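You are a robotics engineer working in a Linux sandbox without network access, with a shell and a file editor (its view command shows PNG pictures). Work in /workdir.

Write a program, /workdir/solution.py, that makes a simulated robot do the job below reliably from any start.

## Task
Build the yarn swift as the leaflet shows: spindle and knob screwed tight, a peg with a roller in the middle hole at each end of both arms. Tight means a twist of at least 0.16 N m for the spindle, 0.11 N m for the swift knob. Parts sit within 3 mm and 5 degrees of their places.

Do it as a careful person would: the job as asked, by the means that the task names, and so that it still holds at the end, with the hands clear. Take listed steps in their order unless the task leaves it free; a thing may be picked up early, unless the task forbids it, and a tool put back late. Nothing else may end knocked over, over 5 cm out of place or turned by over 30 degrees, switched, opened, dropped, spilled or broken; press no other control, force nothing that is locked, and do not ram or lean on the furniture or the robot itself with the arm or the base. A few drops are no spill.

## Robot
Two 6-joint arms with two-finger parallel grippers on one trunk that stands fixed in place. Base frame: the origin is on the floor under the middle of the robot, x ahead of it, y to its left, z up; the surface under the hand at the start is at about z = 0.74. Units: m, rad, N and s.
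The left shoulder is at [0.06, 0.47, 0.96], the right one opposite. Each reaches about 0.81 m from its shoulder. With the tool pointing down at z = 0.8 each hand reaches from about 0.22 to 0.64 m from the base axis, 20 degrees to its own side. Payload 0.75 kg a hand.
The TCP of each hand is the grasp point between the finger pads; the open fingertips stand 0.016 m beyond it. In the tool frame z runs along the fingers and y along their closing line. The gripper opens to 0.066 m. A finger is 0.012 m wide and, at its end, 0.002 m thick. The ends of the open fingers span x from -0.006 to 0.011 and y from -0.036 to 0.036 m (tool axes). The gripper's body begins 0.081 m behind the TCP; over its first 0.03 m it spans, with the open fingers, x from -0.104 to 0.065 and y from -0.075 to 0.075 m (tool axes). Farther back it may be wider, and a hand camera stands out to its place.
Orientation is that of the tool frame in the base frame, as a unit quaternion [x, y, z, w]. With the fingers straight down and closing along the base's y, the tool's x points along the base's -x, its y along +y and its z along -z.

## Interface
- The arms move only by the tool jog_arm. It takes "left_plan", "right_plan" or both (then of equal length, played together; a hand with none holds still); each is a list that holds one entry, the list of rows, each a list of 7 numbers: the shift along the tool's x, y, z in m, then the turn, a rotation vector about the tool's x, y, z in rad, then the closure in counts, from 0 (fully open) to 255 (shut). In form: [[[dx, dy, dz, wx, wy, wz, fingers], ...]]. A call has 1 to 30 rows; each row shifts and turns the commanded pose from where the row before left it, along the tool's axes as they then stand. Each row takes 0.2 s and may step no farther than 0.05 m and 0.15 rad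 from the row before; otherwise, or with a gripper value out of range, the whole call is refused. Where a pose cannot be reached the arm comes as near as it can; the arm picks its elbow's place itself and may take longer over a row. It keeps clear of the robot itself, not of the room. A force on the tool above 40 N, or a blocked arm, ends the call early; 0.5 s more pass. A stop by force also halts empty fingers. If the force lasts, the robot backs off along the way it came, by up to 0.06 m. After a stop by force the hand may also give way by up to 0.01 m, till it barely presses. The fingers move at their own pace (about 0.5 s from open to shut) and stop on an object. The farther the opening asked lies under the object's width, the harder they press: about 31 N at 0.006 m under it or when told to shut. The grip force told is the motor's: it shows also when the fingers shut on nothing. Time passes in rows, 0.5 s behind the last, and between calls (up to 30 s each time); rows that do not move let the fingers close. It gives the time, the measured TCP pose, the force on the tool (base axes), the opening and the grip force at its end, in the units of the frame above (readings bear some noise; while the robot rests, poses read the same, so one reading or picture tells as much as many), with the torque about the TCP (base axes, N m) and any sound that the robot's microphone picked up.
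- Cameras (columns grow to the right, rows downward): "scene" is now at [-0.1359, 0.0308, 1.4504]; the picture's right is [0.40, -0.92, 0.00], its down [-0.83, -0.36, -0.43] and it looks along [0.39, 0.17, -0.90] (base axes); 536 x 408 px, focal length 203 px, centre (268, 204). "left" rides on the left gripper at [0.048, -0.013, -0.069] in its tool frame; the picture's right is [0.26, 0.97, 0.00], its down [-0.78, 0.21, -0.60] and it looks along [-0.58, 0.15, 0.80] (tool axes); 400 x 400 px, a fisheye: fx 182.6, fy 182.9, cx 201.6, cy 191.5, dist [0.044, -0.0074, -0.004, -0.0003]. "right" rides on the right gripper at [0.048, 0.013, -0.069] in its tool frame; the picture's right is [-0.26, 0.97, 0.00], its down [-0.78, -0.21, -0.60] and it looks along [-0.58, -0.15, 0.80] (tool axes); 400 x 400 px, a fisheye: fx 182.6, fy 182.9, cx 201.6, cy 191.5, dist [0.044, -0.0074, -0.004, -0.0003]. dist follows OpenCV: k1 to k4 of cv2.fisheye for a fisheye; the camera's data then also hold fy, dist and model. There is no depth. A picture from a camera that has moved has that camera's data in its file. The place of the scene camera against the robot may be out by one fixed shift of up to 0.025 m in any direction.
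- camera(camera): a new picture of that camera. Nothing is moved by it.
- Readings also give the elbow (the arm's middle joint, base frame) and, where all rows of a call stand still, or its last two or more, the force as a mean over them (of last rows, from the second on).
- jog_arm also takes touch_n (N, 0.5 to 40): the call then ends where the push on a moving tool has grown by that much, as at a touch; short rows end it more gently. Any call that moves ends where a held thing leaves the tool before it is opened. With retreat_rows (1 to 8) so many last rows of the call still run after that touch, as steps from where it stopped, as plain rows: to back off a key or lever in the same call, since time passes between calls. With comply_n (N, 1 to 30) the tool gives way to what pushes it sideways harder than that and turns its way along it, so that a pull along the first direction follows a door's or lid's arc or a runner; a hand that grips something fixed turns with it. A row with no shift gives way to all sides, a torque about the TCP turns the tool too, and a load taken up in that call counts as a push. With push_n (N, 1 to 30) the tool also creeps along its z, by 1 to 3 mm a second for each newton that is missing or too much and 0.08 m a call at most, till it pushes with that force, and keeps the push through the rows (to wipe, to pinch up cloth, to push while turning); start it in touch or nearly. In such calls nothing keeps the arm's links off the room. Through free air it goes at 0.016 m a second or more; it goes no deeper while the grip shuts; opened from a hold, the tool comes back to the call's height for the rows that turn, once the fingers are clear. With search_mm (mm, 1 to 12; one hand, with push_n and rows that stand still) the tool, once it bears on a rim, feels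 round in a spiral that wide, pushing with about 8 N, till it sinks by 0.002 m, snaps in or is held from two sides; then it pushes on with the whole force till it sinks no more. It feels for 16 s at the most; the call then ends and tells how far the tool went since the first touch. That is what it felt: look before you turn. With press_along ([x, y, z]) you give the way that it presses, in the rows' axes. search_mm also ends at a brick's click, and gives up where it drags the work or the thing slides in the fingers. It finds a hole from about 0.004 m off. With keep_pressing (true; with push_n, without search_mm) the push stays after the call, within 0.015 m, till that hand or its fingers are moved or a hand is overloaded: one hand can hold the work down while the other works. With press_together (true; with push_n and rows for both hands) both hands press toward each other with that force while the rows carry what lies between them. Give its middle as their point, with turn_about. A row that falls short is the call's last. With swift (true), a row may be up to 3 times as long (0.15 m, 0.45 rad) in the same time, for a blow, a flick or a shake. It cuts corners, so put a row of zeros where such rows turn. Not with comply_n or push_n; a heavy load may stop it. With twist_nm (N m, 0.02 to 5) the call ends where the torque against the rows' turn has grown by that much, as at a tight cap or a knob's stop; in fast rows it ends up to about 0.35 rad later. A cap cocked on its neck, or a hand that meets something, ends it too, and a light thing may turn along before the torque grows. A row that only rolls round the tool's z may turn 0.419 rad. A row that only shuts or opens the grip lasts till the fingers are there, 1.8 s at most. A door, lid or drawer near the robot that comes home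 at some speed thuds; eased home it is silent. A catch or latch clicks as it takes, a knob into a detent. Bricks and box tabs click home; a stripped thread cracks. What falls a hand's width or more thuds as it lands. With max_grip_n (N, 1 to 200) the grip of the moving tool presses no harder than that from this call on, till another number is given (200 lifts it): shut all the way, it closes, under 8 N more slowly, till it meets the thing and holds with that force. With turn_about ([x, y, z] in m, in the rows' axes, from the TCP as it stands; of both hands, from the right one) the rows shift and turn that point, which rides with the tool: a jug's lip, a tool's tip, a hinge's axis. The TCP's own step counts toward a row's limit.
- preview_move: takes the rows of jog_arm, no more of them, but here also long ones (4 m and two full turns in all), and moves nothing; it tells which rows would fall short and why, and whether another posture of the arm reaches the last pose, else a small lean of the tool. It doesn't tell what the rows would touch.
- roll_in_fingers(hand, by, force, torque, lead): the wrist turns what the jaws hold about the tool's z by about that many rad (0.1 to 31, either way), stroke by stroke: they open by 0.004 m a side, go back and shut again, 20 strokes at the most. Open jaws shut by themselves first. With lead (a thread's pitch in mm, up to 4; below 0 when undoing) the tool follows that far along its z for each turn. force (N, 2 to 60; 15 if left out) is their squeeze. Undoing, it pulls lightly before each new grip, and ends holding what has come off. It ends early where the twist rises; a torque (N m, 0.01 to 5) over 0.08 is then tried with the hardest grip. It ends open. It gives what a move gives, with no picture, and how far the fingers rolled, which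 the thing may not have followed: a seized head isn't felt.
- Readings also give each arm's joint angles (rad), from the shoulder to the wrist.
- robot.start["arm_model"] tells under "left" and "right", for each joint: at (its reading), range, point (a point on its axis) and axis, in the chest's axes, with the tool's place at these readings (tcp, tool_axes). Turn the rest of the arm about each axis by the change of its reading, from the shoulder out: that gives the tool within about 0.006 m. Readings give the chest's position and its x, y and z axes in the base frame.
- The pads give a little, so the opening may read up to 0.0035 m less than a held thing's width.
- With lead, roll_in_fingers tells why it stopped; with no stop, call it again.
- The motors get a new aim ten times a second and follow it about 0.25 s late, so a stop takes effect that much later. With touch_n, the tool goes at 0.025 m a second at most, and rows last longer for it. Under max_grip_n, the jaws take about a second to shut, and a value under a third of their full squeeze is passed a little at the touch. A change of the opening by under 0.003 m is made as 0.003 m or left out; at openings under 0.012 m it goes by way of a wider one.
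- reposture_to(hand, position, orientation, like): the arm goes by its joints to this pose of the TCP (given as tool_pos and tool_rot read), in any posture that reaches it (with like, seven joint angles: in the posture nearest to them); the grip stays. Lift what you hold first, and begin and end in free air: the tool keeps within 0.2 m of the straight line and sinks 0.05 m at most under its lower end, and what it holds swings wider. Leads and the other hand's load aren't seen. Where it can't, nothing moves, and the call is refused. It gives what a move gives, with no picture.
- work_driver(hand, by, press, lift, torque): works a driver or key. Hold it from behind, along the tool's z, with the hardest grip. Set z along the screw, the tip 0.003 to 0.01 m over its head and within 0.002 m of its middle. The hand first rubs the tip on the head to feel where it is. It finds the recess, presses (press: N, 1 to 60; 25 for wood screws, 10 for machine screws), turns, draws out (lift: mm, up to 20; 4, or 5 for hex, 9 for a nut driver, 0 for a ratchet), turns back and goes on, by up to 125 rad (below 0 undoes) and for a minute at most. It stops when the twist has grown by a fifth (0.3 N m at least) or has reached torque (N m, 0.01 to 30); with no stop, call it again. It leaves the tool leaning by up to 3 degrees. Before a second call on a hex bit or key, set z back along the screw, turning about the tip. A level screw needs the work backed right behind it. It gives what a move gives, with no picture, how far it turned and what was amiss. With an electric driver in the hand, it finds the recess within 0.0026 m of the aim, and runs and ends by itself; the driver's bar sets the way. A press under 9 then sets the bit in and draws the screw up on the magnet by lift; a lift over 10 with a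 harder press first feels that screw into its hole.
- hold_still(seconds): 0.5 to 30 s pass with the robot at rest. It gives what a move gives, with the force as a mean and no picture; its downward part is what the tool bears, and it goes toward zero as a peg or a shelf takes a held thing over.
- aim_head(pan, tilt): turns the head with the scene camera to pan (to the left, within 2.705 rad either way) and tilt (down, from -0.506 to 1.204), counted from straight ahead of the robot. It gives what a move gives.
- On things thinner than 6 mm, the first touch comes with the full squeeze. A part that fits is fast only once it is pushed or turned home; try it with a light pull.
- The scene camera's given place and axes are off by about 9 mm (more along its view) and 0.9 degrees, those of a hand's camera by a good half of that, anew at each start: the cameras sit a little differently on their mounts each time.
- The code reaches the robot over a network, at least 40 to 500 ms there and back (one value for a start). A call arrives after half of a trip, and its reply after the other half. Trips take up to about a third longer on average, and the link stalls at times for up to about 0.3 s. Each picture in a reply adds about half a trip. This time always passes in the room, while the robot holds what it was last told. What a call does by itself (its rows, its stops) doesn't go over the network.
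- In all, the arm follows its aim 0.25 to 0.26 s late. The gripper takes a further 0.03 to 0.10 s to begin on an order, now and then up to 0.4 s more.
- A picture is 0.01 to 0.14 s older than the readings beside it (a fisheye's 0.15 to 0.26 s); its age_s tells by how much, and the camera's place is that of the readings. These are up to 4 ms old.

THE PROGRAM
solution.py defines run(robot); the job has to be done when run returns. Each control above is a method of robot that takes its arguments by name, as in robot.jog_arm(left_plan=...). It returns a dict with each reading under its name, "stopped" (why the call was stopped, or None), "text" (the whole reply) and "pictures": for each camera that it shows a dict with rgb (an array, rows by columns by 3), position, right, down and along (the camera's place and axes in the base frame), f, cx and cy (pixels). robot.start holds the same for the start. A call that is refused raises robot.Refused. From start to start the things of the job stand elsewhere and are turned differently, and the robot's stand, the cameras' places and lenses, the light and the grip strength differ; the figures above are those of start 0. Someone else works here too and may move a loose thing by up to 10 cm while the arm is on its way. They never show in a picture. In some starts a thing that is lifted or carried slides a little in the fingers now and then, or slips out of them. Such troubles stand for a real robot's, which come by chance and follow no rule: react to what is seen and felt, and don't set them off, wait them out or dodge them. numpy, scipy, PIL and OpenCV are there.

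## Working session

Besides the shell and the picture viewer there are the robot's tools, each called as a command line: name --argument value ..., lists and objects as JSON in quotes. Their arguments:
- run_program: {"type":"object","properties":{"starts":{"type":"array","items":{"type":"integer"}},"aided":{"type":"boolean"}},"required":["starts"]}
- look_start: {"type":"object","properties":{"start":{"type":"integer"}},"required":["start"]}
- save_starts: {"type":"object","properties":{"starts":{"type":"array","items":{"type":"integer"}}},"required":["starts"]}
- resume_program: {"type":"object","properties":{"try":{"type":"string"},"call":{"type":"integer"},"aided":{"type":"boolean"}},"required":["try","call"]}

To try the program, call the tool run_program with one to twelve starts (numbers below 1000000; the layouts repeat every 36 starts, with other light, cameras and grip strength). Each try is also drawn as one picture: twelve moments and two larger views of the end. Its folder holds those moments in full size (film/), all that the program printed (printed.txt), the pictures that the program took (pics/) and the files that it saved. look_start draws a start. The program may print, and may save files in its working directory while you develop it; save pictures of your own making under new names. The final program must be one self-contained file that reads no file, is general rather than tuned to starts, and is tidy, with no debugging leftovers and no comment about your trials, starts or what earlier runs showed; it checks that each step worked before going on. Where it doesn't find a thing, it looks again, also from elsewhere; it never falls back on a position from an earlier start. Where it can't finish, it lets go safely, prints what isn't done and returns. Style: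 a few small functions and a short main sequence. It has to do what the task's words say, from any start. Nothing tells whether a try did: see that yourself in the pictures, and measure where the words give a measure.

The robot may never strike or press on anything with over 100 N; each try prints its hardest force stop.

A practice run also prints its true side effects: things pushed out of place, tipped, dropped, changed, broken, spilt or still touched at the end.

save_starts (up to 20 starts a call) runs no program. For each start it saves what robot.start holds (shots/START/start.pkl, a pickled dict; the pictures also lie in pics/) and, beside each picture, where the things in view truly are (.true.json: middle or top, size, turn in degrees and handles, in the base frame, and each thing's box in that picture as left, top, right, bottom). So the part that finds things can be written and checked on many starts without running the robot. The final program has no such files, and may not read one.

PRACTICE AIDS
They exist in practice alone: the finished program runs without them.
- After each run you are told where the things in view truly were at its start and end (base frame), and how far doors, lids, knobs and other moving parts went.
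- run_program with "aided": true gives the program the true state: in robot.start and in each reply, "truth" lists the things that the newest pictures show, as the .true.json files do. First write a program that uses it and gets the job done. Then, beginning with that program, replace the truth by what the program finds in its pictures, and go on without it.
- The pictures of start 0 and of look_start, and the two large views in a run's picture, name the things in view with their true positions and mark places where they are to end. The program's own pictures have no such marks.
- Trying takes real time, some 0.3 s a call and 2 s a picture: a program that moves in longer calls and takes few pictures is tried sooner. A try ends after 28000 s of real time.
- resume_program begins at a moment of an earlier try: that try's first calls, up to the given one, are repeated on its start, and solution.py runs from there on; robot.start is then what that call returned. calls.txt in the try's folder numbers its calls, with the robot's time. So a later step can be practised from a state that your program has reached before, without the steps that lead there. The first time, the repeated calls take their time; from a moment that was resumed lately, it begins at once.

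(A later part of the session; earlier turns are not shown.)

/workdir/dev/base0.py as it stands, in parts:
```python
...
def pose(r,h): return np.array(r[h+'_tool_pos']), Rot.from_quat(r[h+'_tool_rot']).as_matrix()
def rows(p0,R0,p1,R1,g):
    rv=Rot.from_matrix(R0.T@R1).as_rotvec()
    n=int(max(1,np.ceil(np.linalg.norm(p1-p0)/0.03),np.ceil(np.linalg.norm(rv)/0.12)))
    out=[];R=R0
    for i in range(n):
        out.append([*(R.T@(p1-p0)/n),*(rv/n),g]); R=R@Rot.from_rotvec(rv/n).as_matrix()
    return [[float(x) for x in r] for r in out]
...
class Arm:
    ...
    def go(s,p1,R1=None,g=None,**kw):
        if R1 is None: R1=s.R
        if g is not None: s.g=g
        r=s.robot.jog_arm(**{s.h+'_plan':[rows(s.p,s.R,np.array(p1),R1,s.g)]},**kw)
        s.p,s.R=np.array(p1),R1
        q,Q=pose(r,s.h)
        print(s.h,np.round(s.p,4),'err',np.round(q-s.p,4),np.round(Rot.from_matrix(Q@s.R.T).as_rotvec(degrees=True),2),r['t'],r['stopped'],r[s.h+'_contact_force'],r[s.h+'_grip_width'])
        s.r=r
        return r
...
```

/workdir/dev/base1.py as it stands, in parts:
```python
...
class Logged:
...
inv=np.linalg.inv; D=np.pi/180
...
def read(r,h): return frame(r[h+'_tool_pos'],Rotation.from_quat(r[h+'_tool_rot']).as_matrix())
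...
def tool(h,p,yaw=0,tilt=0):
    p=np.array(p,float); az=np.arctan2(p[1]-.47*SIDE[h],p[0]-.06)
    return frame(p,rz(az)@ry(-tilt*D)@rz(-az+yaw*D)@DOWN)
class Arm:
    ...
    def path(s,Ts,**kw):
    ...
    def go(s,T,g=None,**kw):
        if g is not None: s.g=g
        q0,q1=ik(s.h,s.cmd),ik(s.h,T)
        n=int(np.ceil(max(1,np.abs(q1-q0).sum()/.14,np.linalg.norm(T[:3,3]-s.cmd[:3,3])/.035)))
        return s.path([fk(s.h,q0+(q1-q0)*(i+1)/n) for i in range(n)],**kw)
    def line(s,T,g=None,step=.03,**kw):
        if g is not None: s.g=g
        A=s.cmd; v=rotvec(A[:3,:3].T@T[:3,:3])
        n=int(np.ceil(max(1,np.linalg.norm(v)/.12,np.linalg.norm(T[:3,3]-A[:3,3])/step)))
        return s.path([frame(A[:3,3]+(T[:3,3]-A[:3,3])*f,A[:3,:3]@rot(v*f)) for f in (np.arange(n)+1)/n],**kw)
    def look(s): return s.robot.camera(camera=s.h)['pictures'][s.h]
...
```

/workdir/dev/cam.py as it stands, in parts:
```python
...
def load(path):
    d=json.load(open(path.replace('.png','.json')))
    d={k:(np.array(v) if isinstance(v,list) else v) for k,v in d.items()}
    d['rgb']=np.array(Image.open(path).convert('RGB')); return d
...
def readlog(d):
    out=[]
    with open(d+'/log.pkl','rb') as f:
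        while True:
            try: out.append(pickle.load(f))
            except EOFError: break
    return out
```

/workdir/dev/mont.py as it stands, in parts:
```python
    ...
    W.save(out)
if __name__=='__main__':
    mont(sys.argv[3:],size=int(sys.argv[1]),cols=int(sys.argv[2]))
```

View /workdir/view/a.png

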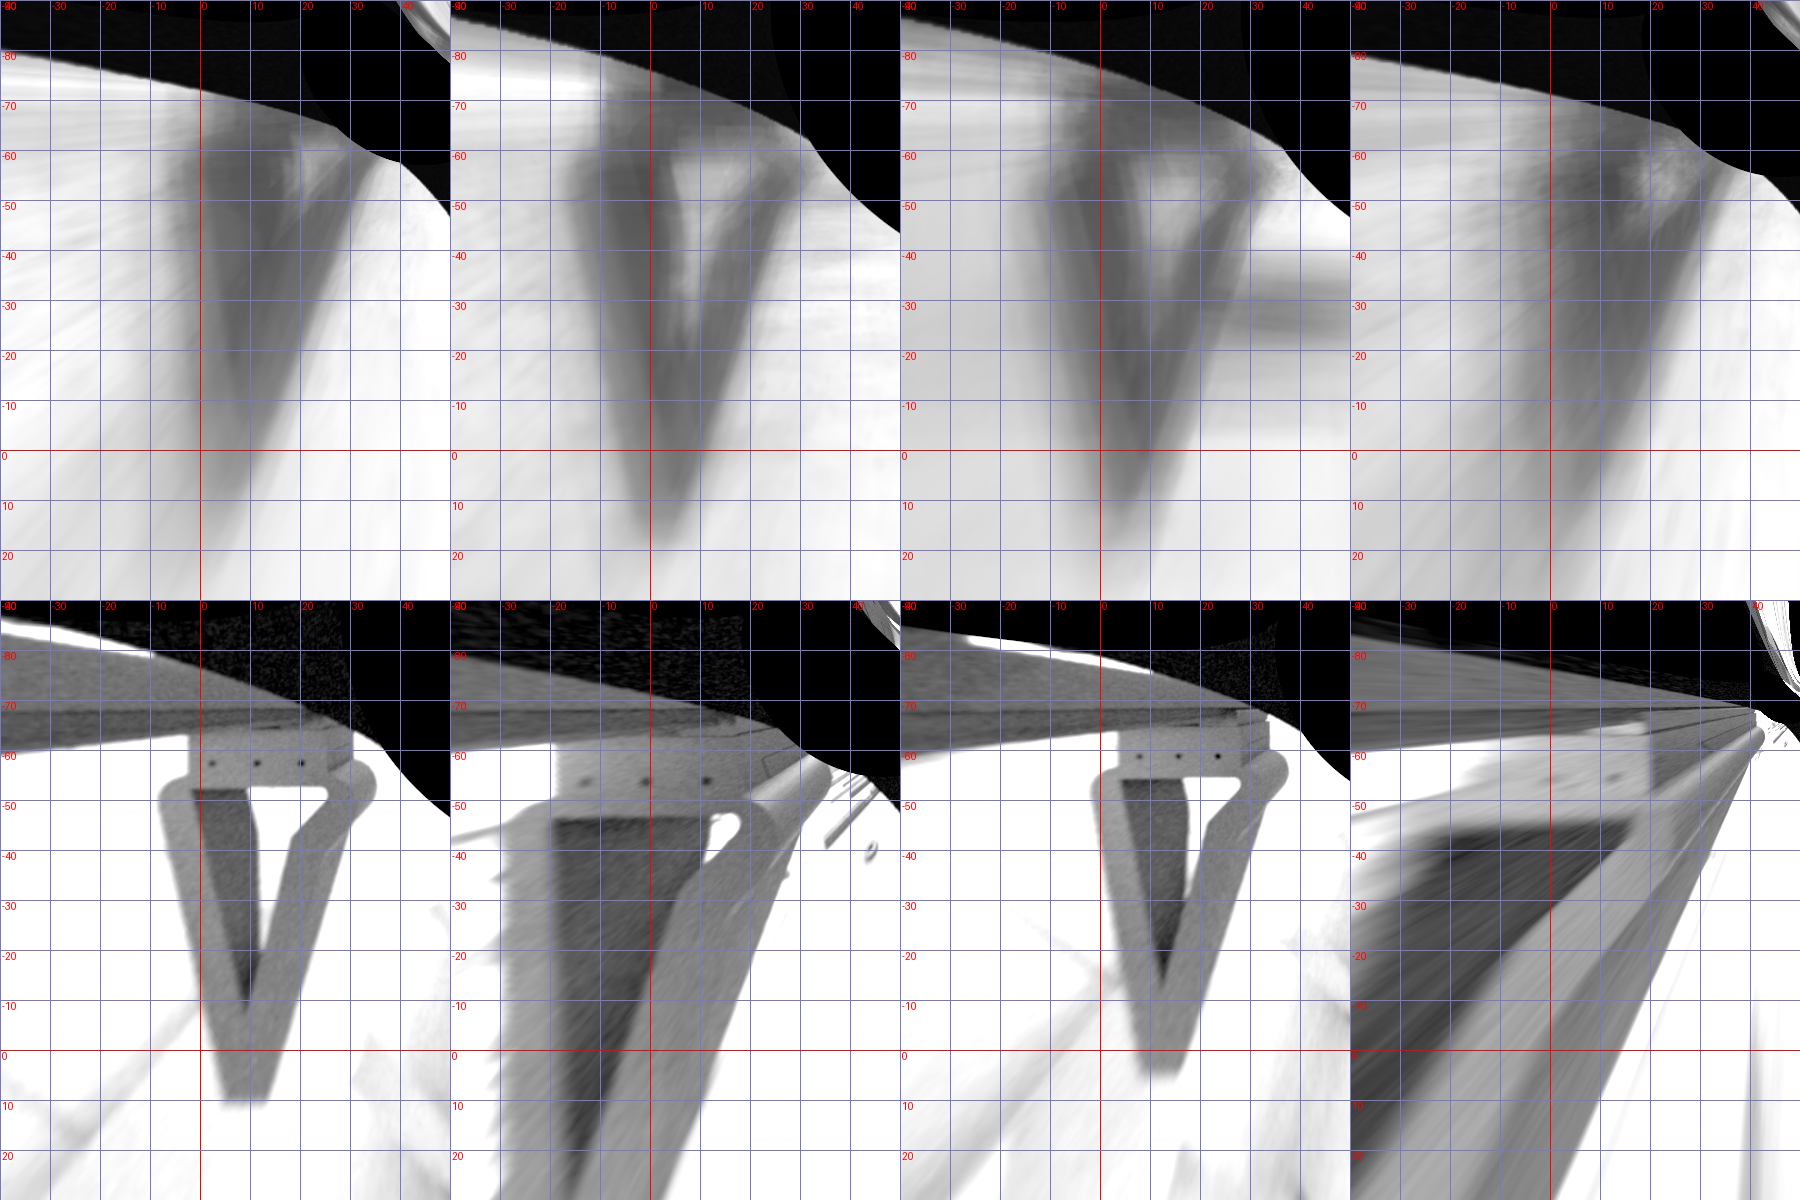

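```bash
cd /workdir; cat > dev/core0.py <<'E'
import numpy as np, cv2
from scipy.spatial import ConvexHull
from scipy.spatial.transform import Rotation
np.set_printoptions(precision=4,suppress=True,linewidth=170)
MM=1e-3; DEG=np.pi/180; TABLE=.74; inv=np.linalg.inv
def rot(v): return Rotation.from_rotvec(v).as_matrix()
def rotvec(R): return Rotation.from_matrix(R).as_rotvec()
def frame(p=(0,0,0),R=None):
    T=np.eye(4); T[:3,3]=p
    if R is not None: T[:3,:3]=R
    return T
def rz(a): c,s=np.cos(a),np.sin(a); return np.array([[c,-s,0],[s,c,0],[0,0,1.]])
def ry(a): c,s=np.cos(a),np.sin(a); return np.array([[c,0,s],[0,1.,0],[-s,0,c]])
def apply(T,P): return P@T[:3,:3].T+T[:3,3]
def unit(v): return v/(np.linalg.norm(v,axis=-1,keepdims=True)+1e-12)
COL=dict(table=(1,1,1),walnut=(.80,.54,.42),pale=(1.62,1.15,.70),red=(1.25,.52,.33),black=(.42,.38,.35),white=(1.7,1.45,1.27),green=(.5,.95,.42),yellow=(1.8,1.35,.25),brass=(1.2,.8,.2),steel=(1.3,1.15,1.05),thread=(.85,.75,.68),peg=(1.6,1.1,.65),rack=(1.3,.8,.45),knob=(.8,.54,.42),finger=(.3,.27,.25),plate=(.65,.55,.5))
class Solid:
    def __init__(s,V,col,dark=1.,step=1.5):
        s.V=V=np.array(V,float)*MM; s.name=col; s.dark=dark; s.colour=np.array(COL[col])*dark
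        h=ConvexHull(V); s.planes=np.unique(h.equations.round(7),axis=0)
        s.centre=V.mean(0); s.radius=np.linalg.norm(V-s.centre,axis=1).max()
        N=h.equations[:,:3]; rows=[]; ab=[]
        for i,nb in enumerate(h.neighbors):
            for k,j in enumerate(nb):
                if j>i and N[i]@N[j]<.9995:
                    a,b=np.delete(h.simplices[i],k); d=V[b]-V[a]; L=np.linalg.norm(d)
                    if L<.3*MM: continue
                    n=int(np.ceil(L/(step*MM)))
                    for f in (np.arange(n)+.5)/n: rows.append([V[a]+f*d,d/n,N[i],N[j]]); ab.append((a,b,f))
        s.edges=np.array(rows).reshape(-1,4,3); s.ab=np.array(ab).reshape(-1,3)
def box(x0,x1,y0,y1,z0,z1,col,**k): return Solid([(x,y,z) for x in(x0,x1) for y in(y0,y1) for z in(z0,z1)],col,**k)
def lathe(profile,col,x=0,**k):
    a=np.arange(32)*np.pi/16
    return Solid([(x+d/2*np.cos(t)*1.003,d/2*np.sin(t)*1.003,z) for d,z in profile for t in a],col,**k)
def rod(d,z0,z1,col,**k): return lathe([(d,z0),(d,z1)],col,**k)
def hole(d,z,col,x=0): return rod(d,z-.05,z+.05,col,x=x,dark=.35)
class Thing:
    def __init__(s,name,solids,pose=None): s.name=name; s.solids=solids; s.pose=np.eye(4) if pose is None else pose
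class View:
    def __init__(s,c):
        s.c=c; s.img=cv2.GaussianBlur(c['rgb'].astype(np.float32),(0,0),.6)
        U,_,Vt=np.linalg.svd(np.array([c['right'],c['down'],c['along']]).T)
        s.read=frame(c['position'],U@Vt); s.pose=s.read.copy()
        s.f=np.array([c['f'],c.get('fy',c['f'])]); s.mid=np.array([c['cx'],c['cy']])
        s.ang=np.linspace(0,1.45,1000)
        s.rad=s.ang*np.polyval([*c['dist'][::-1],1],s.ang**2) if 'dist' in c else np.tan(s.ang)
        s.gain=np.median(s.img[40:140,150:260].reshape(-1,3),0)
    def pix(s,P):
        r=np.hypot(P[...,0],P[...,1])+1e-12
        return s.mid+s.f*P[...,:2]*(np.interp(np.arctan2(r,P[...,2]),s.ang,s.rad)/r)[...,None]
    def project(s,P): return s.pix((P-s.pose[:3,3])@s.pose[:3,:3])
    def rays(s,uv):
        x=(uv-s.mid)/s.f; r=np.linalg.norm(x,axis=-1,keepdims=True)+1e-12; t=np.interp(r,s.rad,s.ang)
        return np.concatenate([np.sin(t)*x/r,np.cos(t)],-1)@s.pose[:3,:3].T
    def sample(s,uv): return cv2.remap(s.img,uv.astype(np.float32),None,cv2.INTER_LINEAR,borderMode=cv2.BORDER_REPLICATE)
    def inside(s,uv):
        ok=np.all((uv>5)&(uv<np.array(s.img.shape[1::-1])-6),-1)
        return ok&(np.linalg.norm(uv-s.mid,axis=-1)<190) if 'dist' in s.c else ok
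def cast(eye,dirs,things):
    depth=np.where(dirs[:,2]<-.01,(TABLE-eye[2])/np.minimum(dirs[:,2],-.01),9.); n=len(dirs)
    colour=np.ones((n,3)); owner=np.full(n,-1); nz=np.ones(n); sid=np.zeros(n,int)
    for i,t in enumerate(things):
        R=t.pose[:3,:3]; o=(eye-t.pose[:3,3])@R; Dl=dirs@R
        for k,s in enumerate(t.solids):
            c=s.centre-o; along=Dl@c
            idx=np.flatnonzero((c@c-along**2<s.radius**2)&(along>-s.radius))
            if not len(idx): continue
            den=Dl[idx]@s.planes[:,:3].T; tt=-(s.planes[:,:3]@o+s.planes[:,3])/(den+1e-15)
            enter=np.where(den<0,tt,-9); face=enter.argmax(1); enter=enter.max(1)
            ok=(enter<np.where(den>=0,tt,9).min(1))&(enter<depth[idx])&(enter>0)
            idx=idx[ok]; depth[idx]=enter[ok]; owner[idx]=i; sid[idx]=k; colour[idx]=s.colour; nz[idx]=s.planes[face[ok],:3]@R[2]
    return depth,owner,colour*(.65+.35*np.clip(nz,-.5,1))[:,None],sid,nz
def outline(view,things,which,hide=()):
    eye=view.pose[:3,3]; out=[]
    for i in which:
        t=things[i]; o=apply(inv(t.pose),eye)
        for k,s in enumerate(t.solids):
            p,d,n1,n2=s.edges.transpose(1,0,2)
            f1,f2=((o-p)*n1).sum(1)>0,((o-p)*n2).sum(1)>0
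            j=np.flatnonzero((f1!=f2)|(f1&((n1*n2).sum(1)<.8)))
            out.append(np.c_[p[j],apply(t.pose,p[j]),d[j]@t.pose[:3,:3].T,np.full(len(j),i),np.full(len(j),k),j])
    E=np.vstack(out); uv=view.project(E[:,3:6]); tan=view.project(E[:,3:6]+E[:,6:9])-uv
    L=np.linalg.norm(tan,axis=1)
    keep=view.inside(uv)&(np.diff(np.floor(np.cumsum(np.minimum(L,2))/2),prepend=0)>0)
    E,uv,tan=E[keep],uv[keep],tan[keep]; n=unit(tan[:,::-1]*[-1,1])
    dep,own,col,_,_=cast(eye,view.rays(np.vstack([uv,uv+1.2*n,uv-1.2*n,uv+2.5*n,uv-2.5*n])),things)
    dep,own,col=dep.reshape(5,-1),own.reshape(5,-1),col.reshape(5,-1,3)
    mean=(col[1]+col[2])/2; con=(col[1]-col[2])/mean
    keep=(dep[0]>np.linalg.norm(E[:,3:6]-eye,axis=1)-.7*MM)&(np.linalg.norm(con@METRIC,axis=1)>.15)&~np.isin(own,hide).any(0)
    keep&=(own[1]==E[:,9])|(own[2]==E[:,9])
    return dict(local=E[keep,:3],P=E[keep,3:6],who=E[keep,9].astype(int),sid=E[keep,10].astype(int),j=E[keep,11].astype(int),uv=uv[keep],n=n[keep],mean=mean[keep],con=con[keep])
METRIC=np.eye(3)-.5/3
def match(view,e,uv,reach):
    s=np.arange(-reach-1.5,reach+1.6,.5)
    prof=view.sample(uv[:,None]+s[None,:,None]*e['n'][:,None])/view.gain
    g=(prof[:,4:]-prof[:,:-4])/e['mean'][:,None]@METRIC; s=s[2:-2]
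    c=e['con']@METRIC; size=np.linalg.norm(c,axis=1)
    resp=(g*unit(c)[:,None]).sum(2); cos=resp/(np.linalg.norm(g,axis=2)+1e-6)
    peak=(resp[:,1:-1]>=resp[:,:-2])&(resp[:,1:-1]>resp[:,2:])
    good=np.minimum(resp/(.5*size[:,None]),1).clip(0)*cos.clip(0)**2
    score=good[:,1:-1]*peak*np.exp(-.5*(s[1:-1]/reach)**2)*(1+.1*resp[:,1:-1].clip(0,2))
    k=score.argmax(1)+1; r=np.arange(len(k)); a,b,cc=resp[r,k-1],resp[r,k],resp[r,k+1]
    off=s[k]+.25*((a-cc)/np.minimum(a-2*b+cc,-1e-6)).clip(-1,1)
    w=good[r,k]*(score.max(1)>.15)
    return uv+off[:,None]*e['n'],w,np.minimum(size/.4,1)
def jac(view,P,n):
    uv=view.project(P)
    return np.stack([((view.project(P+d)-uv)*n).sum(1)/1e-5 for d in np.eye(3)*1e-5],1)
def nudge(T,x): return frame(T[:3,3]+x[:3],rot(x[3:])@T[:3,:3])
def draw(view,e,hit=None,w=None,k=4,gamma=.7):
    im=cv2.resize((np.clip(view.c['rgb']/255.,0,1)**gamma*255).astype(np.uint8),None,fx=k,fy=k,interpolation=cv2.INTER_CUBIC)
    for i,p in enumerate(e['uv']):
        ok=w is None or (w[i]>0 and abs((hit[i]-p)@e['n'][i])<.8)
        cv2.circle(im,tuple(np.round((p+.5)*k-.5).astype(int)),1,(0,255,0) if ok else (255,0,0),-1)
    return im
E
cat > dev/finger.py <<'E'
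import sys; sys.path.insert(0,'dev')
from core0 import *
from cam import load,readlog
from PIL import Image
import pickle
def mount(h):
    s=1 if h=='left' else -1
    U,_,Vt=np.linalg.svd(np.array([[.2564*s,.9666,0],[-.7752,.2057*s,-.5973],[-.5773,.153*s,.802]]).T)
    return frame([.0459,-.0137,-.0696] if s>0 else [.048,.012,-.069],U@Vt)
def fingers(p,w):
    x0,x1,z0,t,xa,xb,T,yo=p
    return [Solid([(x,s*(w*500+y+yo),z) for x,y,z in [(x0,0,z0),(x1,0,z0),(x0,t,z0),(x1,t,z0),(xa,0,-50),(xb,0,-50),(xa,T,-50),(xb,T,-50)]],'finger',step=1) for s in (-1,1)]
OFF=frame([0,0,-5])
def edges(v,th,zmin=-.036):
    e=outline(v,[th],[0]); 
    k=(e['local'][:,2]>np.where(e['local'][:,0]>.005,-.025,-.045))&(np.linalg.norm(e['con'],axis=1)>1)
    e={a:b[k] for a,b in e.items()}
    e['con']=np.sign(e['con'])*1.1; e['mean'][:]=.65
    return e
def fitmount(v,th,M0,first=True):
    S=np.diag(1/np.array([3*MM]*3+[.5*DEG]*3)**2)
    if first:
        e=edges(v,th); best=None
        G=np.stack(np.meshgrid(*[np.arange(-9,9.1,1.2)*MM]*3),-1).reshape(-1,3)
        uv=v.project(e['P'][None,::3]-G[:,None]); n=e['n'][::3]*np.sign(e['con'][::3,:1])
        L=lambda u: np.log(v.sample(u).mean(2)+8)
        sc=(L(uv+1.5*n)-L(uv-1.5*n)).clip(-.5,.6).mean(1); v.pose=nudge(v.pose,np.r_[G[sc.argmax()],0,0,0])
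    for reach in ((4,3,2,2) if first else (2,2)):
        e=edges(v,th); hit,w,_=match(v,e,e['uv'],reach)
        for it in range(3):
            r=((hit-v.project(e['P']))*e['n']).sum(1); J=jac(v,e['P'],e['n']); J=-np.c_[J,np.cross(e['P']-v.pose[:3,3],J)]
            W=w/(1+(r/(.2*reach))**2)/.5**2
            x=np.r_[v.pose[:3,3]-M0[:3,3],rotvec(v.pose[:3,:3]@M0[:3,:3].T)]
            v.pose=nudge(v.pose,np.linalg.solve(J.T*W@J+S,J.T*W@r-S@x))
    r=((hit-v.project(e['P']))*e['n']).sum(1)
    return e,hit,w,r,J,W,S,x
if __name__=='__main__':
    vs=[]
    for s in range(36):
        for h in('left','right'):
            v=View(load(f'shots/{s}/pics/000_{h}.png')); v.pose=OFF@mount(h); v.h=h; vs.append(v)
    p=np.array([-4,5,16,2,-15,27,20,0.]); p0=p.copy()
    for rnd in range(8):
        th=Thing('f',fingers(p,.066),OFF); dV=[[ (b.V-a.V)*10 for a,b in zip(th.solids,fingers(p+d*.1,.066))] for d in np.eye(8)]
        H=np.diag([1e-2]*7+[1e4]); g=H@(p0-p); X=[];rs=[]
        for v in vs:
            e,hit,w,r,J,W,S,x=fitmount(v,th,OFF@mount(v.h),rnd in(0,2,4))
            J3=jac(v,e['P'],e['n']); K=np.zeros((len(r),8))
            for k in(0,1):
                m=e['sid']==k; a,b,f=th.solids[k].ab[e['j'][m]].T; a=a.astype(int);b=b.astype(int)
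                for q in range(8): K[m,q]=(J3[m]*(dV[q][k][a]*(1-f[:,None])+dV[q][k][b]*f[:,None])).sum(1)
            A=inv(J.T*W@J+S); B=K.T*W@J
            H+=K.T*W@K-B@A@B.T; g+=K.T*W@r-B@A@(J.T*W@r-S@x); X.append(x); rs.append((np.mean((w>0)&(abs(r)<.7)),np.median(abs(r)))); v.e=(e,hit,w)
        p=p+np.linalg.solve(H,g); X=np.array(X)
        print(p,np.mean(rs,0),np.min(rs,0))
    for k in(0,1): print(X[k::2].mean(0)*1000,X[k::2].std(0)*1000)
    print(np.sqrt(np.diag(inv(H))))
    pickle.dump({(i//2,v.h):inv(OFF)@v.pose for i,v in enumerate(vs)},open('dev/mounts.pkl','wb'))
    o=np.argsort([a for a,b in rs]); ims=[draw(vs[i],*vs[i].e,k=3)[330:960,150:1050] for i in (o[0],o[1],o[30],o[60])]
    Image.fromarray(np.vstack([np.hstack(ims[:2]),np.hstack(ims[2:])])).save('view/a.png')
E
time python3 dev/finger.py
```

```text
[ -1.4797   8.2154  16.6329   0.5108 -13.4068  26.9012  18.1886  -0.0003] [0.6294 0.2868] [0.5024 0.1768]
[ -1.2936   8.9497  17.6454  -0.4098 -12.8521  27.2934  16.8136  -0.0004] [0.6787 0.2898] [0.4136 0.1664]
[  0.204    9.923   13.9896  -1.2029 -13.1781  26.2149  15.5425  -0.0003] [0.9266 0.1193] [0.7435 0.0669]
[  1.2397  10.5075  11.8754  -1.9162 -13.0886  25.9812  16.017   -0.0004] [0.933  0.1091] [0.7598 0.0657]
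[  1.6597  10.7447  10.9142  -2.1882 -13.0231  25.856   16.1376  -0.0005] [0.9357 0.0976] [0.774  0.0636]
[  1.8711  10.8622  10.4532  -2.3293 -13.0015  25.7875  16.2429  -0.0005] [0.9348 0.1006] [0.7771 0.0612]
[  2.0009  10.9357  10.1711  -2.4182 -12.9902  25.7529  16.2969  -0.0006] [0.9356 0.0966] [0.7627 0.0632]
[  2.0483  10.9629  10.0507  -2.4506 -12.982   25.7424  16.2925  -0.0006] [0.9345 0.0974] [0.7654 0.0575]
[ 0.7277  3.4604  0.1565 17.2578 -1.1481  7.0484] [3.1681 2.1418 4.5942 7.0371 8.075  5.2994]
[ -0.763   -2.3163  -1.5957 -18.5398   0.4775  -8.2055] [3.2614 2.8815 4.7922 7.6948 7.9242 5.2829]
[0.3735 0.3665 0.3858 0.0596 0.3591 0.3787 0.3009 0.01  ]
real	0m16.292s
user	0m15.252s
sys	0m1.408s
```

View /workdir/view/a.png

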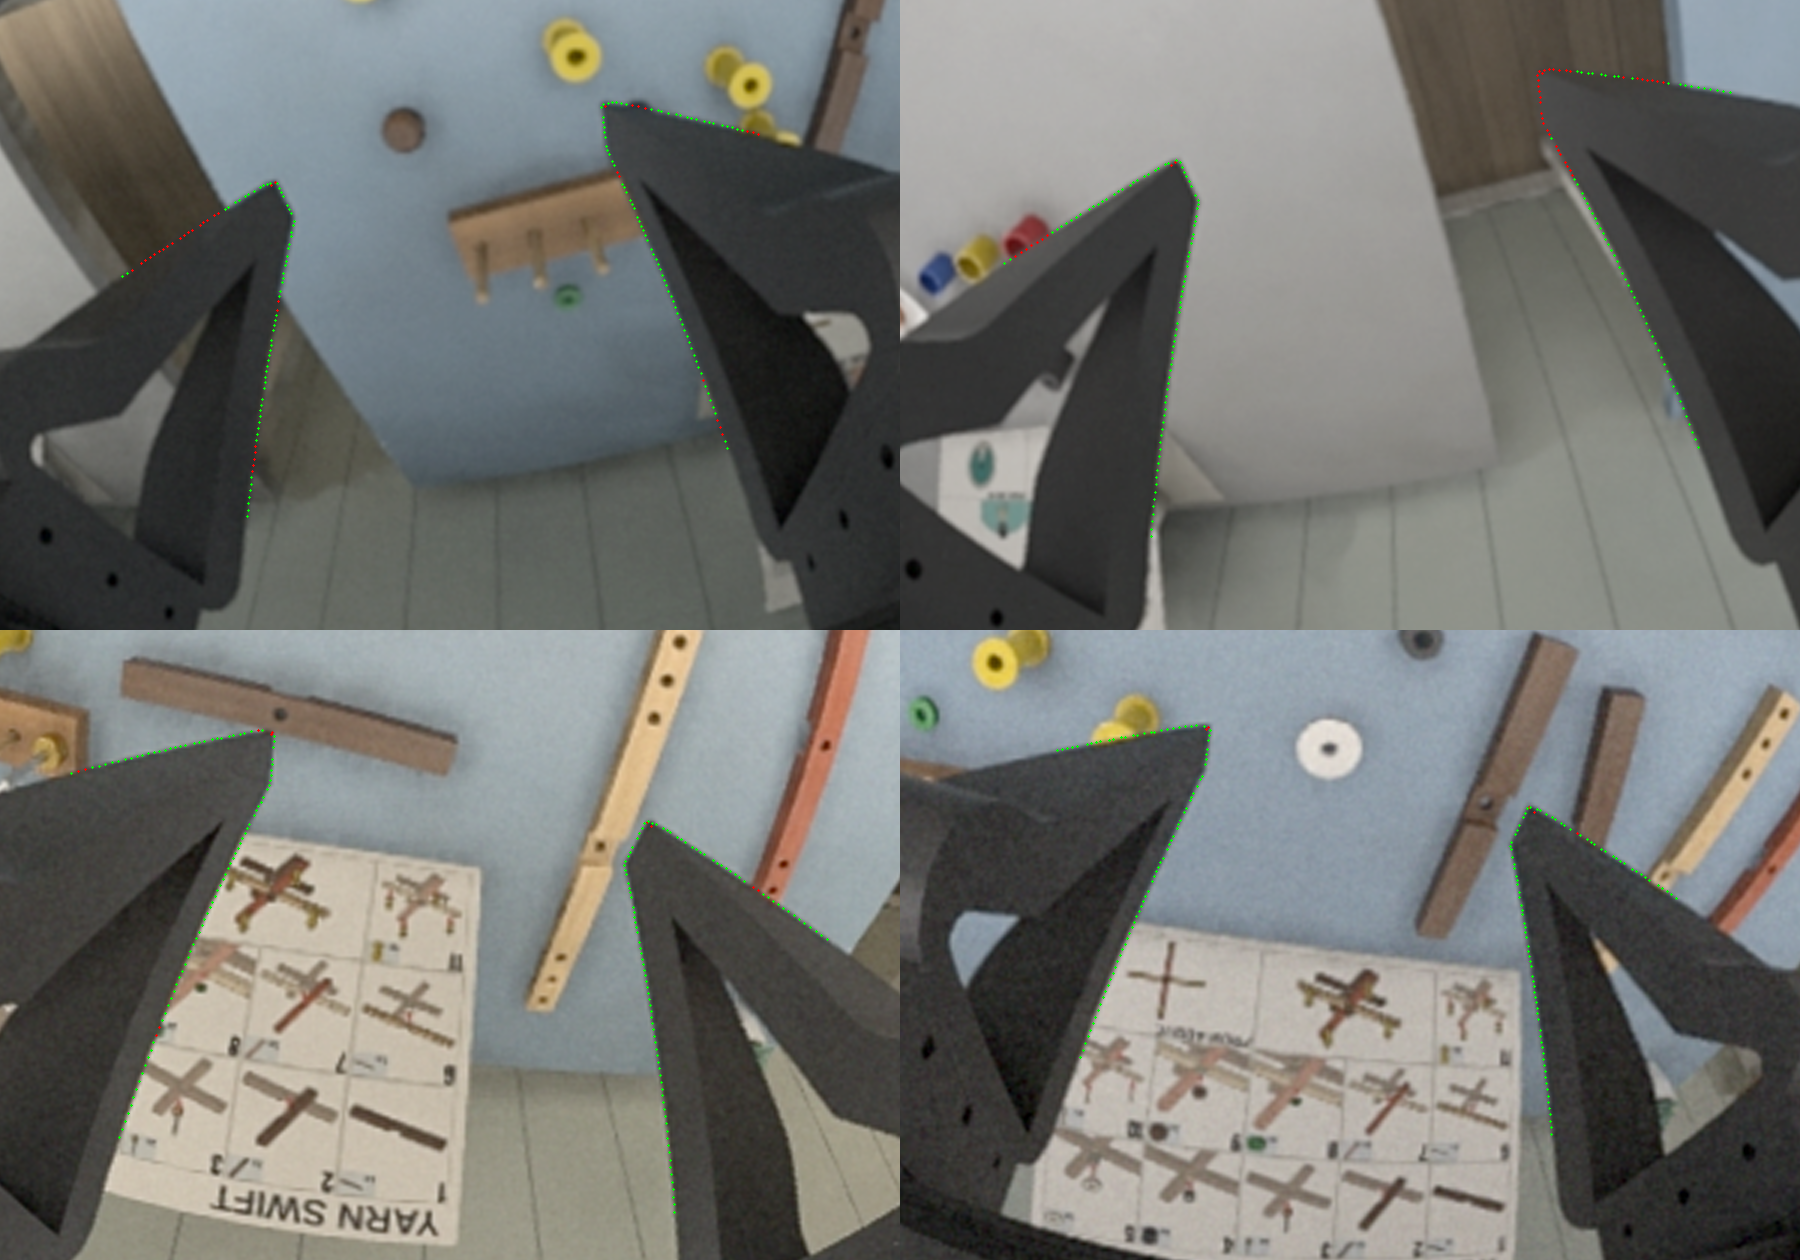

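```bash
cd /workdir; cat dev/base1.py - > solution.py <<'E'
def run(robot):
    t0=time.time()
    robot=Logged(robot)
    L=Arm(robot,'left'); Q=Arm(robot,'right')
    Q.go(tool('right',[0.33,-0.33,0.97]))
    L.go(tool('left',[0.36,0.42,0.90],0))
    for g in (0,75,145,210):
        L.g=g; L.path([L.cmd]*3); L.look()
    L.g=0
    for yaw in (60,120,150,60,0,-60,-120,-160,-60):
        L.go(tool('left',[0.36,0.42,0.90],yaw)); L.look()
    for p,yaw,tilt in [([.3,.25,.87],20,0),([.45,.2,.87],50,0),([.5,.12,.88],60,0),([.5,.12,.88],60,25),([.5,.12,.88],-30,35),([.5,.45,.82],0,0),([.5,.65,.83],-30,0),([.33,.68,.84],0,0),([.33,.68,1.0],0,0),([.4,.45,.95],0,-25),([.4,.45,.88],0,30),([.4,.45,.88],90,30)]:
        if p[2]<.86: L.line(frame([0,0,.02])@L.cmd)
        L.go(tool('left',p,yaw,tilt)); L.look()
    L.go(tool('left',[0.36,0.5,0.95],0))
    Q.go(tool('right',[0.34,-0.15,0.90],30))
    for g in (0,75,145,210):
        Q.g=g; Q.path([Q.cmd]*3); Q.look()
    Q.g=0
    for p,yaw,tilt in [([.34,-.15,.9],120,0),([.34,-.15,.9],-60,0),([.3,-.3,.88],60,0),([.3,0,.88],0,0),([.45,-.1,.88],0,0),([.45,-.1,.9],30,25),([.4,.1,.88],50,30),([.4,.1,.88],140,30)]:
        Q.go(tool('right',p,yaw,tilt)); Q.look()
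    print('time',t0,time.time())
E
```

```text
(no output)
```

run_program --starts '[0,2,3,6]'

```text
start 0: the program ran to its end; ended at 129 s after 82 calls; force stops 0; side effects: none; picture: runs/007_start0/film.png
truly, at the start (base frame, m): swift base middle [0.488, 0.389, 0.75], turned 161.0 degrees; cross foot middle [0.429, 0.539, 0.75], turned -8.0 degrees; riser sleeve middle [0.276, 0.362, 0.75], turned -16.0 degrees; thrust washer middle [0.237, 0.238, 0.744], turned -136.0 degrees; pale arm middle [0.458, 0.647, 0.75], turned -5.0 degrees; red arm middle [0.42, 0.776, 0.75], turned 171.0 degrees; top washer middle [0.506, 0.222, 0.744], turned 160.0 degrees; wooden peg middle [0.562, -0.017, 0.786], turned -105.0 degrees; yarn roller middle [0.253, 0.155, 0.765], turned -132.0 degrees; wooden peg middle [0.55, -0.06, 0.786], turned -105.0 degrees; yarn roller middle [0.266, 0.085, 0.765], turned -78.0 degrees; wooden peg middle [0.538, -0.103, 0.786], turned -105.0 degrees; yarn roller middle [0.268, -0.064, 0.765], turned -75.0 degrees; wooden peg middle [0.526, -0.147, 0.786], turned -105.0 degrees; yarn roller middle [0.306, -0.125, 0.765], turned 14.0 degrees; spindle middle [0.455, 0.045, 0.751], turned -1.0 degrees
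truly, at the end (base frame, m): swift base middle [0.488, 0.389, 0.75], turned 161.0 degrees; cross foot middle [0.429, 0.539, 0.75], turned -8.0 degrees; riser sleeve middle [0.276, 0.362, 0.75], turned -16.0 degrees; thrust washer middle [0.237, 0.238, 0.744], turned -136.0 degrees; pale arm middle [0.458, 0.647, 0.75], turned -5.0 degrees; red arm middle [0.42, 0.776, 0.75], turned 171.0 degrees; top washer middle [0.506, 0.222, 0.744], turned 160.0 degrees; yarn roller middle [0.253, 0.155, 0.765], turned -132.0 degrees; yarn roller middle [0.266, 0.085, 0.765], turned -78.0 degrees; yarn roller middle [0.268, -0.064, 0.765], turned -75.0 degrees; yarn roller middle [0.306, -0.125, 0.765], turned 14.0 degrees; spindle middle [0.455, 0.045, 0.751], turned -1.0 degrees; peg block middle [0.55, -0.06, 0.751], turned -105.0 degrees; yarn swift leaflet middle [0.753, 0.261, 0.873], turned -92.0 degrees
time 1798996048.9803357 1798996242.4423442

start 2: the program ran to its end; ended at 126 s after 82 calls; force stops 0; side effects: none; picture: runs/007_start2/film.png
truly, at the start (base frame, m): swift base middle [0.307, 0.097, 0.75], turned 77.0 degrees; cross foot middle [0.404, 0.408, 0.75], turned 25.0 degrees; riser sleeve middle [0.5, 0.238, 0.75], turned 156.0 degrees; thrust washer middle [0.338, -0.202, 0.744], turned 155.0 degrees; pale arm middle [0.49, 0.575, 0.75], turned 1.0 degrees; red arm middle [0.518, 0.694, 0.75], turned 20.0 degrees; top washer middle [0.63, -0.079, 0.744], turned 82.0 degrees; wooden peg middle [0.534, -0.084, 0.786], turned -89.0 degrees; yarn roller middle [0.395, -0.016, 0.765], turned 64.0 degrees; wooden peg middle [0.535, -0.129, 0.786], turned -89.0 degrees; yarn roller middle [0.319, -0.1, 0.765], turned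 -75.0 degrees; wooden peg middle [0.535, -0.174, 0.786], turned -89.0 degrees; yarn roller middle [0.459, -0.104, 0.765], turned -75.0 degrees; wooden peg middle [0.536, -0.219, 0.786], turned -89.0 degrees; yarn roller middle [0.422, -0.243, 0.765], turned -57.0 degrees; spindle middle [0.497, 0.067, 0.751], turned 62.0 degrees
truly, at the end (base frame, m): swift base middle [0.307, 0.097, 0.75], turned 77.0 degrees; cross foot middle [0.404, 0.408, 0.75], turned 25.0 degrees; riser sleeve middle [0.5, 0.238, 0.75], turned 156.0 degrees; thrust washer middle [0.338, -0.202, 0.744], turned 155.0 degrees; pale arm middle [0.49, 0.575, 0.75], turned 1.0 degrees; red arm middle [0.518, 0.694, 0.75], turned 20.0 degrees; wooden peg middle [0.534, -0.084, 0.786], turned -89.0 degrees; yarn roller middle [0.395, -0.016, 0.765], turned 64.0 degrees; wooden peg middle [0.535, -0.129, 0.786], turned -89.0 degrees; yarn roller middle [0.319, -0.1, 0.765], turned -75.0 degrees; wooden peg middle [0.535, -0.174, 0.786], turned -89.0 degrees; yarn roller middle [0.459, -0.104, 0.765], turned -75.0 degrees; wooden peg middle [0.536, -0.219, 0.786], turned -89.0 degrees; yarn roller middle [0.422, -0.243, 0.765], turned -57.0 degrees; spindle middle [0.497, 0.067, 0.751], turned 62.0 degrees; swift knob middle [0.238, -0.257, 0.75], turned -99.0 degrees
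time 1798996049.0549102 1798996230.180016

start 3: the program ran to its end; ended at 150 s after 82 calls; force stops 0; side effects: none; picture: runs/007_start3/film.png
truly, at the start (base frame, m): swift base middle [0.278, 0.27, 0.75], turned 77.0 degrees; cross foot middle [0.482, 0.277, 0.75], turned 65.0 degrees; riser sleeve middle [0.339, -0.23, 0.75], turned 134.0 degrees; thrust washer middle [0.381, -0.307, 0.744], turned 164.0 degrees; pale arm middle [0.428, 0.495, 0.75], turned 9.0 degrees; red arm middle [0.395, 0.664, 0.75], turned 8.0 degrees; top washer middle [0.418, -0.24, 0.744], turned 38.0 degrees; wooden peg middle [0.505, -0.009, 0.786], turned -83.0 degrees; yarn roller middle [0.4, 0.098, 0.765], turned -104.0 degrees; wooden peg middle [0.51, -0.053, 0.786], turned -83.0 degrees; yarn roller middle [0.34, -0.038, 0.765], turned -106.0 degrees; wooden peg middle [0.515, -0.098, 0.786], turned -83.0 degrees; yarn roller middle [0.372, -0.107, 0.765], turned -66.0 degrees; wooden peg middle [0.52, -0.143, 0.786], turned -83.0 degrees; yarn roller middle [0.312, -0.116, 0.765], turned -79.0 degrees; spindle middle [0.417, -0.006, 0.751], turned 162.0 degrees
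truly, at the end (base frame, m): swift base middle [0.278, 0.27, 0.75], turned 77.0 degrees; cross foot middle [0.482, 0.277, 0.75], turned 65.0 degrees; riser sleeve middle [0.339, -0.23, 0.75], turned 134.0 degrees; thrust washer middle [0.381, -0.307, 0.744], turned 164.0 degrees; pale arm middle [0.428, 0.495, 0.75], turned 9.0 degrees; red arm middle [0.395, 0.664, 0.75], turned 8.0 degrees; top washer middle [0.418, -0.24, 0.744], turned 38.0 degrees; yarn roller middle [0.4, 0.098, 0.765], turned -104.0 degrees; yarn roller middle [0.34, -0.038, 0.765], turned -106.0 degrees; yarn roller middle [0.372, -0.107, 0.765], turned -66.0 degrees; yarn roller middle [0.312, -0.116, 0.765], turned -79.0 degrees; spindle middle [0.417, -0.006, 0.751], turned 162.0 degrees; swift knob middle [0.26, -0.06, 0.75], turned 103.0 degrees; peg block middle [0.51, -0.053, 0.751], turned -83.0 degrees; yarn swift leaflet middle [0.71, 0.142, 0.873], turned -80.0 degrees
time 1798996046.9414635 1798996254.4509966

start 6: the program ran to its end; ended at 131 s after 82 calls; force stops 0; side effects: none; picture: runs/007_start6/film.png
truly, at the start (base frame, m): swift base middle [0.451, 0.187, 0.75], turned 179.0 degrees; cross foot middle [0.4, 0.39, 0.75], turned 159.0 degrees; riser sleeve middle [0.26, 0.1, 0.75], turned -47.0 degrees; thrust washer middle [0.386, 0.257, 0.744], turned -148.0 degrees; pale arm middle [0.417, 0.596, 0.75], turned 2.0 degrees; red arm middle [0.355, 0.739, 0.75], turned 0.0 degrees; top washer middle [0.376, -0.252, 0.744], turned -104.0 degrees; wooden peg middle [0.495, -0.015, 0.786], turned -54.0 degrees; yarn roller middle [0.227, 0.001, 0.765], turned -3.0 degrees; wooden peg middle [0.521, -0.052, 0.786], turned -54.0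 degrees; yarn roller middle [0.35, 0.012, 0.765], turned -100.0 degrees; wooden peg middle [0.547, -0.089, 0.786], turned -54.0 degrees; yarn roller middle [0.318, -0.056, 0.765], turned -51.0 degrees; wooden peg middle [0.573, -0.125, 0.786], turned -54.0 degrees; yarn roller middle [0.238, -0.089, 0.765], turned -90.0 degrees; spindle middle [0.503, 0.054, 0.751], turned 34.0 degrees
truly, at the end (base frame, m): swift base middle [0.451, 0.187, 0.75], turned 179.0 degrees; cross foot middle [0.4, 0.39, 0.75], turned 159.0 degrees; riser sleeve middle [0.26, 0.1, 0.75], turned -47.0 degrees; thrust washer middle [0.386, 0.257, 0.744], turned -148.0 degrees; pale arm middle [0.417, 0.596, 0.75], turned 2.0 degrees; red arm middle [0.355, 0.739, 0.75], turned 0.0 degrees; top washer middle [0.376, -0.252, 0.744], turned -104.0 degrees; wooden peg middle [0.495, -0.015, 0.786], turned -54.0 degrees; yarn roller middle [0.227, 0.001, 0.765], turned -3.0 degrees; yarn roller middle [0.35, 0.012, 0.765], turned -100.0 degrees; yarn roller middle [0.318, -0.056, 0.765], turned -51.0 degrees; yarn roller middle [0.238, -0.089, 0.765], turned -90.0 degrees; spindle middle [0.503, 0.054, 0.751], turned 34.0 degrees; swift knob middle [0.251, -0.217, 0.75], turned 11.0 degrees; peg block middle [0.521, -0.052, 0.751], turned -54.0 degrees; yarn swift leaflet middle [0.704, 0.349, 0.873], turned -84.0 degrees
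time 1798996049.1488101 1798996239.834621
```

```bash
ls /workdir/runs
```

```text
002_start1
004_start0
005_start0
006_start0
007_start0
007_start2
007_start3
007_start6
```

```bash
cd /workdir; cat > dev/finger.py <<'E'
import sys; sys.path.insert(0,'dev')
from core0 import *
from cam import load,readlog
from PIL import Image
import pickle
def mount(h):
    s=1 if h=='left' else -1
    U,_,Vt=np.linalg.svd(np.array([[.2564*s,.9666,0],[-.7752,.2057*s,-.5973],[-.5773,.153*s,.802]]).T)
    return frame([.0459,-.0137,-.0696] if s>0 else [.048,.012,-.069],U@Vt)
def fingers(p,w):
    x0,x1,z0,t,xa,xb,T,yt,yr,gs,Ta=p
    return [Solid([(x,s*(w*500*(1+gs/100)+y),z) for x,y,z in [(x0,yt,z0),(x1,yt,z0),(x0,yt+t,z0),(x1,yt+t,z0),(xa,yr,-50),(xb,yr,-50),(xa,Ta,-50),(xb,T,-50)]],'finger',step=1) for s in (-1,1)]
OFF=frame([0,0,-5])
def edges(v,th):
    e=outline(v,[th],[0]); 
    k=(e['local'][:,2]>np.where(e['local'][:,0]>.005,-.015,-.045))&(np.linalg.norm(e['con'],axis=1)>1)
    e={a:b[k] for a,b in e.items()}
    e['con']=np.sign(e['con'])*1.1; e['mean'][:]=.65
    return e
S=np.diag(1/np.array([3*MM]*3+[.4*DEG]*3)**2)
def fitmount(vs,ths,M0,first=True):
    v=vs[0]
    if first:
        e=edges(v,ths[0]); best=None
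        G=np.stack(np.meshgrid(*[np.arange(-9,9.1,1.2)*MM]*3),-1).reshape(-1,3)
        uv=v.project(e['P'][None,::3]-G[:,None]); n=e['n'][::3]*np.sign(e['con'][::3,:1])
        L=lambda u: np.log(v.sample(u).mean(2)+8)
        sc=(L(uv+1.5*n)-L(uv-1.5*n)).clip(-.5,.6).mean(1); v.pose=nudge(v.pose,np.r_[G[sc.argmax()],0,0,0])
    for reach in ((4,3,2,2) if first else (2,2)):
        es=[]
        for u,th in zip(vs,ths):
            u.pose=v.pose; e=edges(u,th); e['hit'],e['w'],_=match(u,e,e['uv'],reach); es.append(e)
        e={k:np.concatenate([x[k] for x in es]) for k in es[0]}; hit,w=e['hit'],e['w']
        for it in range(3):
            r=((hit-v.project(e['P']))*e['n']).sum(1); J=jac(v,e['P'],e['n']); J=-np.c_[J,np.cross(e['P']-v.pose[:3,3],J)]
            W=w/(1+(r/(.2*reach))**2)/.5**2
            x=np.r_[v.pose[:3,3]-M0[:3,3],rotvec(v.pose[:3,:3]@M0[:3,:3].T)]
            v.pose=nudge(v.pose,np.linalg.solve(J.T*W@J+S,J.T*W@r-S@x))
    r=((hit-v.project(e['P']))*e['n']).sum(1)
    return es,w,r,J,W,x
def views(d):
    out=[];last=None
    for n,kw,r in readlog(d):
        if n=='camera':
            h=kw['camera']; v=View(r['pictures'][h]); v.h=h; v.r=last; v.w=last.get(h+'_grip_width'); out.append(v)
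        elif 'left_tool_pos' in r: last=r
    return out
if __name__=='__main__':
    groups=[]
    for s in range(36):
        for h in('left','right'):
            if s in (0,2,3,6): vs=[v for v in views(f'runs/007_start{s}') if v.h==h][:4]
            else:
                v=View(load(f'shots/{s}/pics/000_{h}.png')); v.h=h; v.w=.066; vs=[v]
            vs[0].pose=OFF@mount(h); groups.append(vs)
    p=np.array([-1,9,14,1,-13,26,16,-1.,0,0,16]); p0=p.copy(); n=len(p)
    from functools import lru_cache
    for rnd in range(8):
        @lru_cache(None)
        def model(w):
            th=Thing('f',fingers(p,w),OFF); th.dV=[[ (b.V-a.V)*10 for a,b in zip(th.solids,fingers(p+d*.1,w))] for d in np.eye(n)]; return th
        H=np.diag([1e-2]*(n-2)+[1,1]); g=H@(p0-p); X=[];rs=[]
        for vs in groups:
            ths=[model(v.w) for v in vs]
            es,w,r,J,W,x=fitmount(vs,ths,OFF@mount(vs[0].h),rnd in(0,2,4)); Ks=[]
            for e,th in zip(es,ths):
                J3=jac(vs[0],e['P'],e['n']); K=np.zeros((len(J3),n))
                for k in(0,1):
                    m=e['sid']==k; a,b,f=th.solids[k].ab[e['j'][m]].T; a=a.astype(int);b=b.astype(int)
                    for q in range(n): K[m,q]=(J3[m]*(th.dV[q][k][a]*(1-f[:,None])+th.dV[q][k][b]*f[:,None])).sum(1)
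                Ks.append(K)
            K=np.vstack(Ks); A=inv(J.T*W@J+S); B=K.T*W@J
            H+=K.T*W@K-B@A@B.T; g+=K.T*W@r-B@A@(J.T*W@r-S@x); X.append(x); rs.append((np.mean((w>0)&(abs(r)<.7)),np.median(abs(r))))
            for v,e in zip(vs,es): v.e=(e,e['hit'],e['w'])
        p=p+np.linalg.solve(H,g); X=np.array(X)
        print(p,np.mean(rs,0),np.min(rs,0),rs[0])
    for k in(0,1): print(X[k::2].mean(0)*1000,X[k::2].std(0)*1000)
    print(np.sqrt(np.diag(inv(H)))); print(X[[0,1,4,5,6,7,12,13]]*1000)
    pickle.dump({(i//2,vs[0].h):inv(OFF)@vs[0].pose for i,vs in enumerate(groups)},open('dev/mounts.pkl','wb'))
    ims=[draw(v,*v.e,k=3)[330:960,150:1050] for v in groups[4]]
    Image.fromarray(np.vstack([np.hstack(ims[:2]),np.hstack(ims[2:])])).save('view/a.png')
E
time python3 dev/finger.py
```

```text
[  0.8229  10.5258  12.9851   0.8006 -16.4917  24.9158  21.4084  -0.8021   2.604   -2.0495  16.    ] [0.8858 0.1941] [0.3455 0.0804] (np.float64(0.4166666666666667), np.float64(0.8174311962710612))
[  0.7042  10.4618  13.2614   0.5931 -19.0274  23.8599  25.2939  -0.4096   4.2147  -2.8065  16.    ] [0.8913 0.1703] [0.4013 0.0627] (np.float64(0.43815201192250375), np.float64(0.7845670472746166))
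[  0.4192  10.2508  13.7164   0.5718 -21.3346  22.8066  28.7215  -0.0423   5.5952  -3.3607  16.    ] [0.9108 0.1298] [0.5796 0.0621] (np.float64(0.5795620437956205), np.float64(0.45633416703127105))
[  0.4394  10.2491  13.6137   0.7334 -22.2702  22.2551  30.4655   0.0456   6.2031  -3.674   16.    ] [0.9345 0.1043] [0.7344 0.0642] (np.float64(0.7531914893617021), np.float64(0.2506960425249076))
[  0.4691  10.2015  13.5588   0.9749 -22.4389  22.2121  30.6201   0.0776   6.3512  -3.9101  16.    ] [0.9442 0.0935] [0.8056 0.0608] (np.float64(0.8555399719495091), np.float64(0.16430678346647487))
[  0.4621  10.1294  13.5543   1.2045 -22.5303  22.2676  30.4164   0.0814   6.4     -3.9215  16.    ] [0.9469 0.0914] [0.8056 0.0583] (np.float64(0.8637640449438202), np.float64(0.13917063717103145))
[  0.4657  10.0847  13.5501   1.363  -22.5585  22.3416  30.1711   0.0806   6.416   -3.9249  16.    ] [0.9481 0.0907] [0.8167 0.0551] (np.float64(0.8636995827538247), np.float64(0.1450429910458693))
[  0.4696  10.0536  13.5488   1.4648 -22.5708  22.3942  30.0129   0.0786   6.4226  -3.9245  16.    ] [0.9471 0.0901] [0.8122 0.0622] (np.float64(0.8671328671328671), np.float64(0.13568280321165993))
[ 0.7068  0.7565  0.8875 -3.4598 -0.4648 -1.549 ] [3.7282 2.697  4.7584 4.8006 5.397  5.5102]
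[-0.6916  0.2568 -0.9578  0.7557  0.6508 -0.1081] [3.8121 3.616  4.992  4.7977 4.396  4.4935]
[0.5688 0.5012 0.8649 0.0607 0.8175 0.4168 0.4615 0.0171 0.0901 0.9132 1.    ]
[[ 2.8055 -2.2242  2.7857 -2.9648  6.4915 -5.8767]
 [ 1.099   6.9007 -7.1705 -0.2948  2.0545  0.0059]
 [-6.7515 -4.2798  7.4178  1.2491  7.8755 14.2772]
 [-1.1653  2.699  -4.5083  0.7062  0.3919 -0.5327]
 [-2.0057  2.4618  1.6274  1.3189  3.8856 -1.5095]
 [-4.5705  1.4664 -4.0296 -9.3382  6.1257 10.4837]
 [-0.5353  0.6147  5.8323 11.2496  3.1551  3.3368]
 [ 0.8397  2.7457  2.0782 -2.0628 -3.1499  0.3557]]
real	0m22.216s
user	0m19.977s
sys	0m1.857s
```

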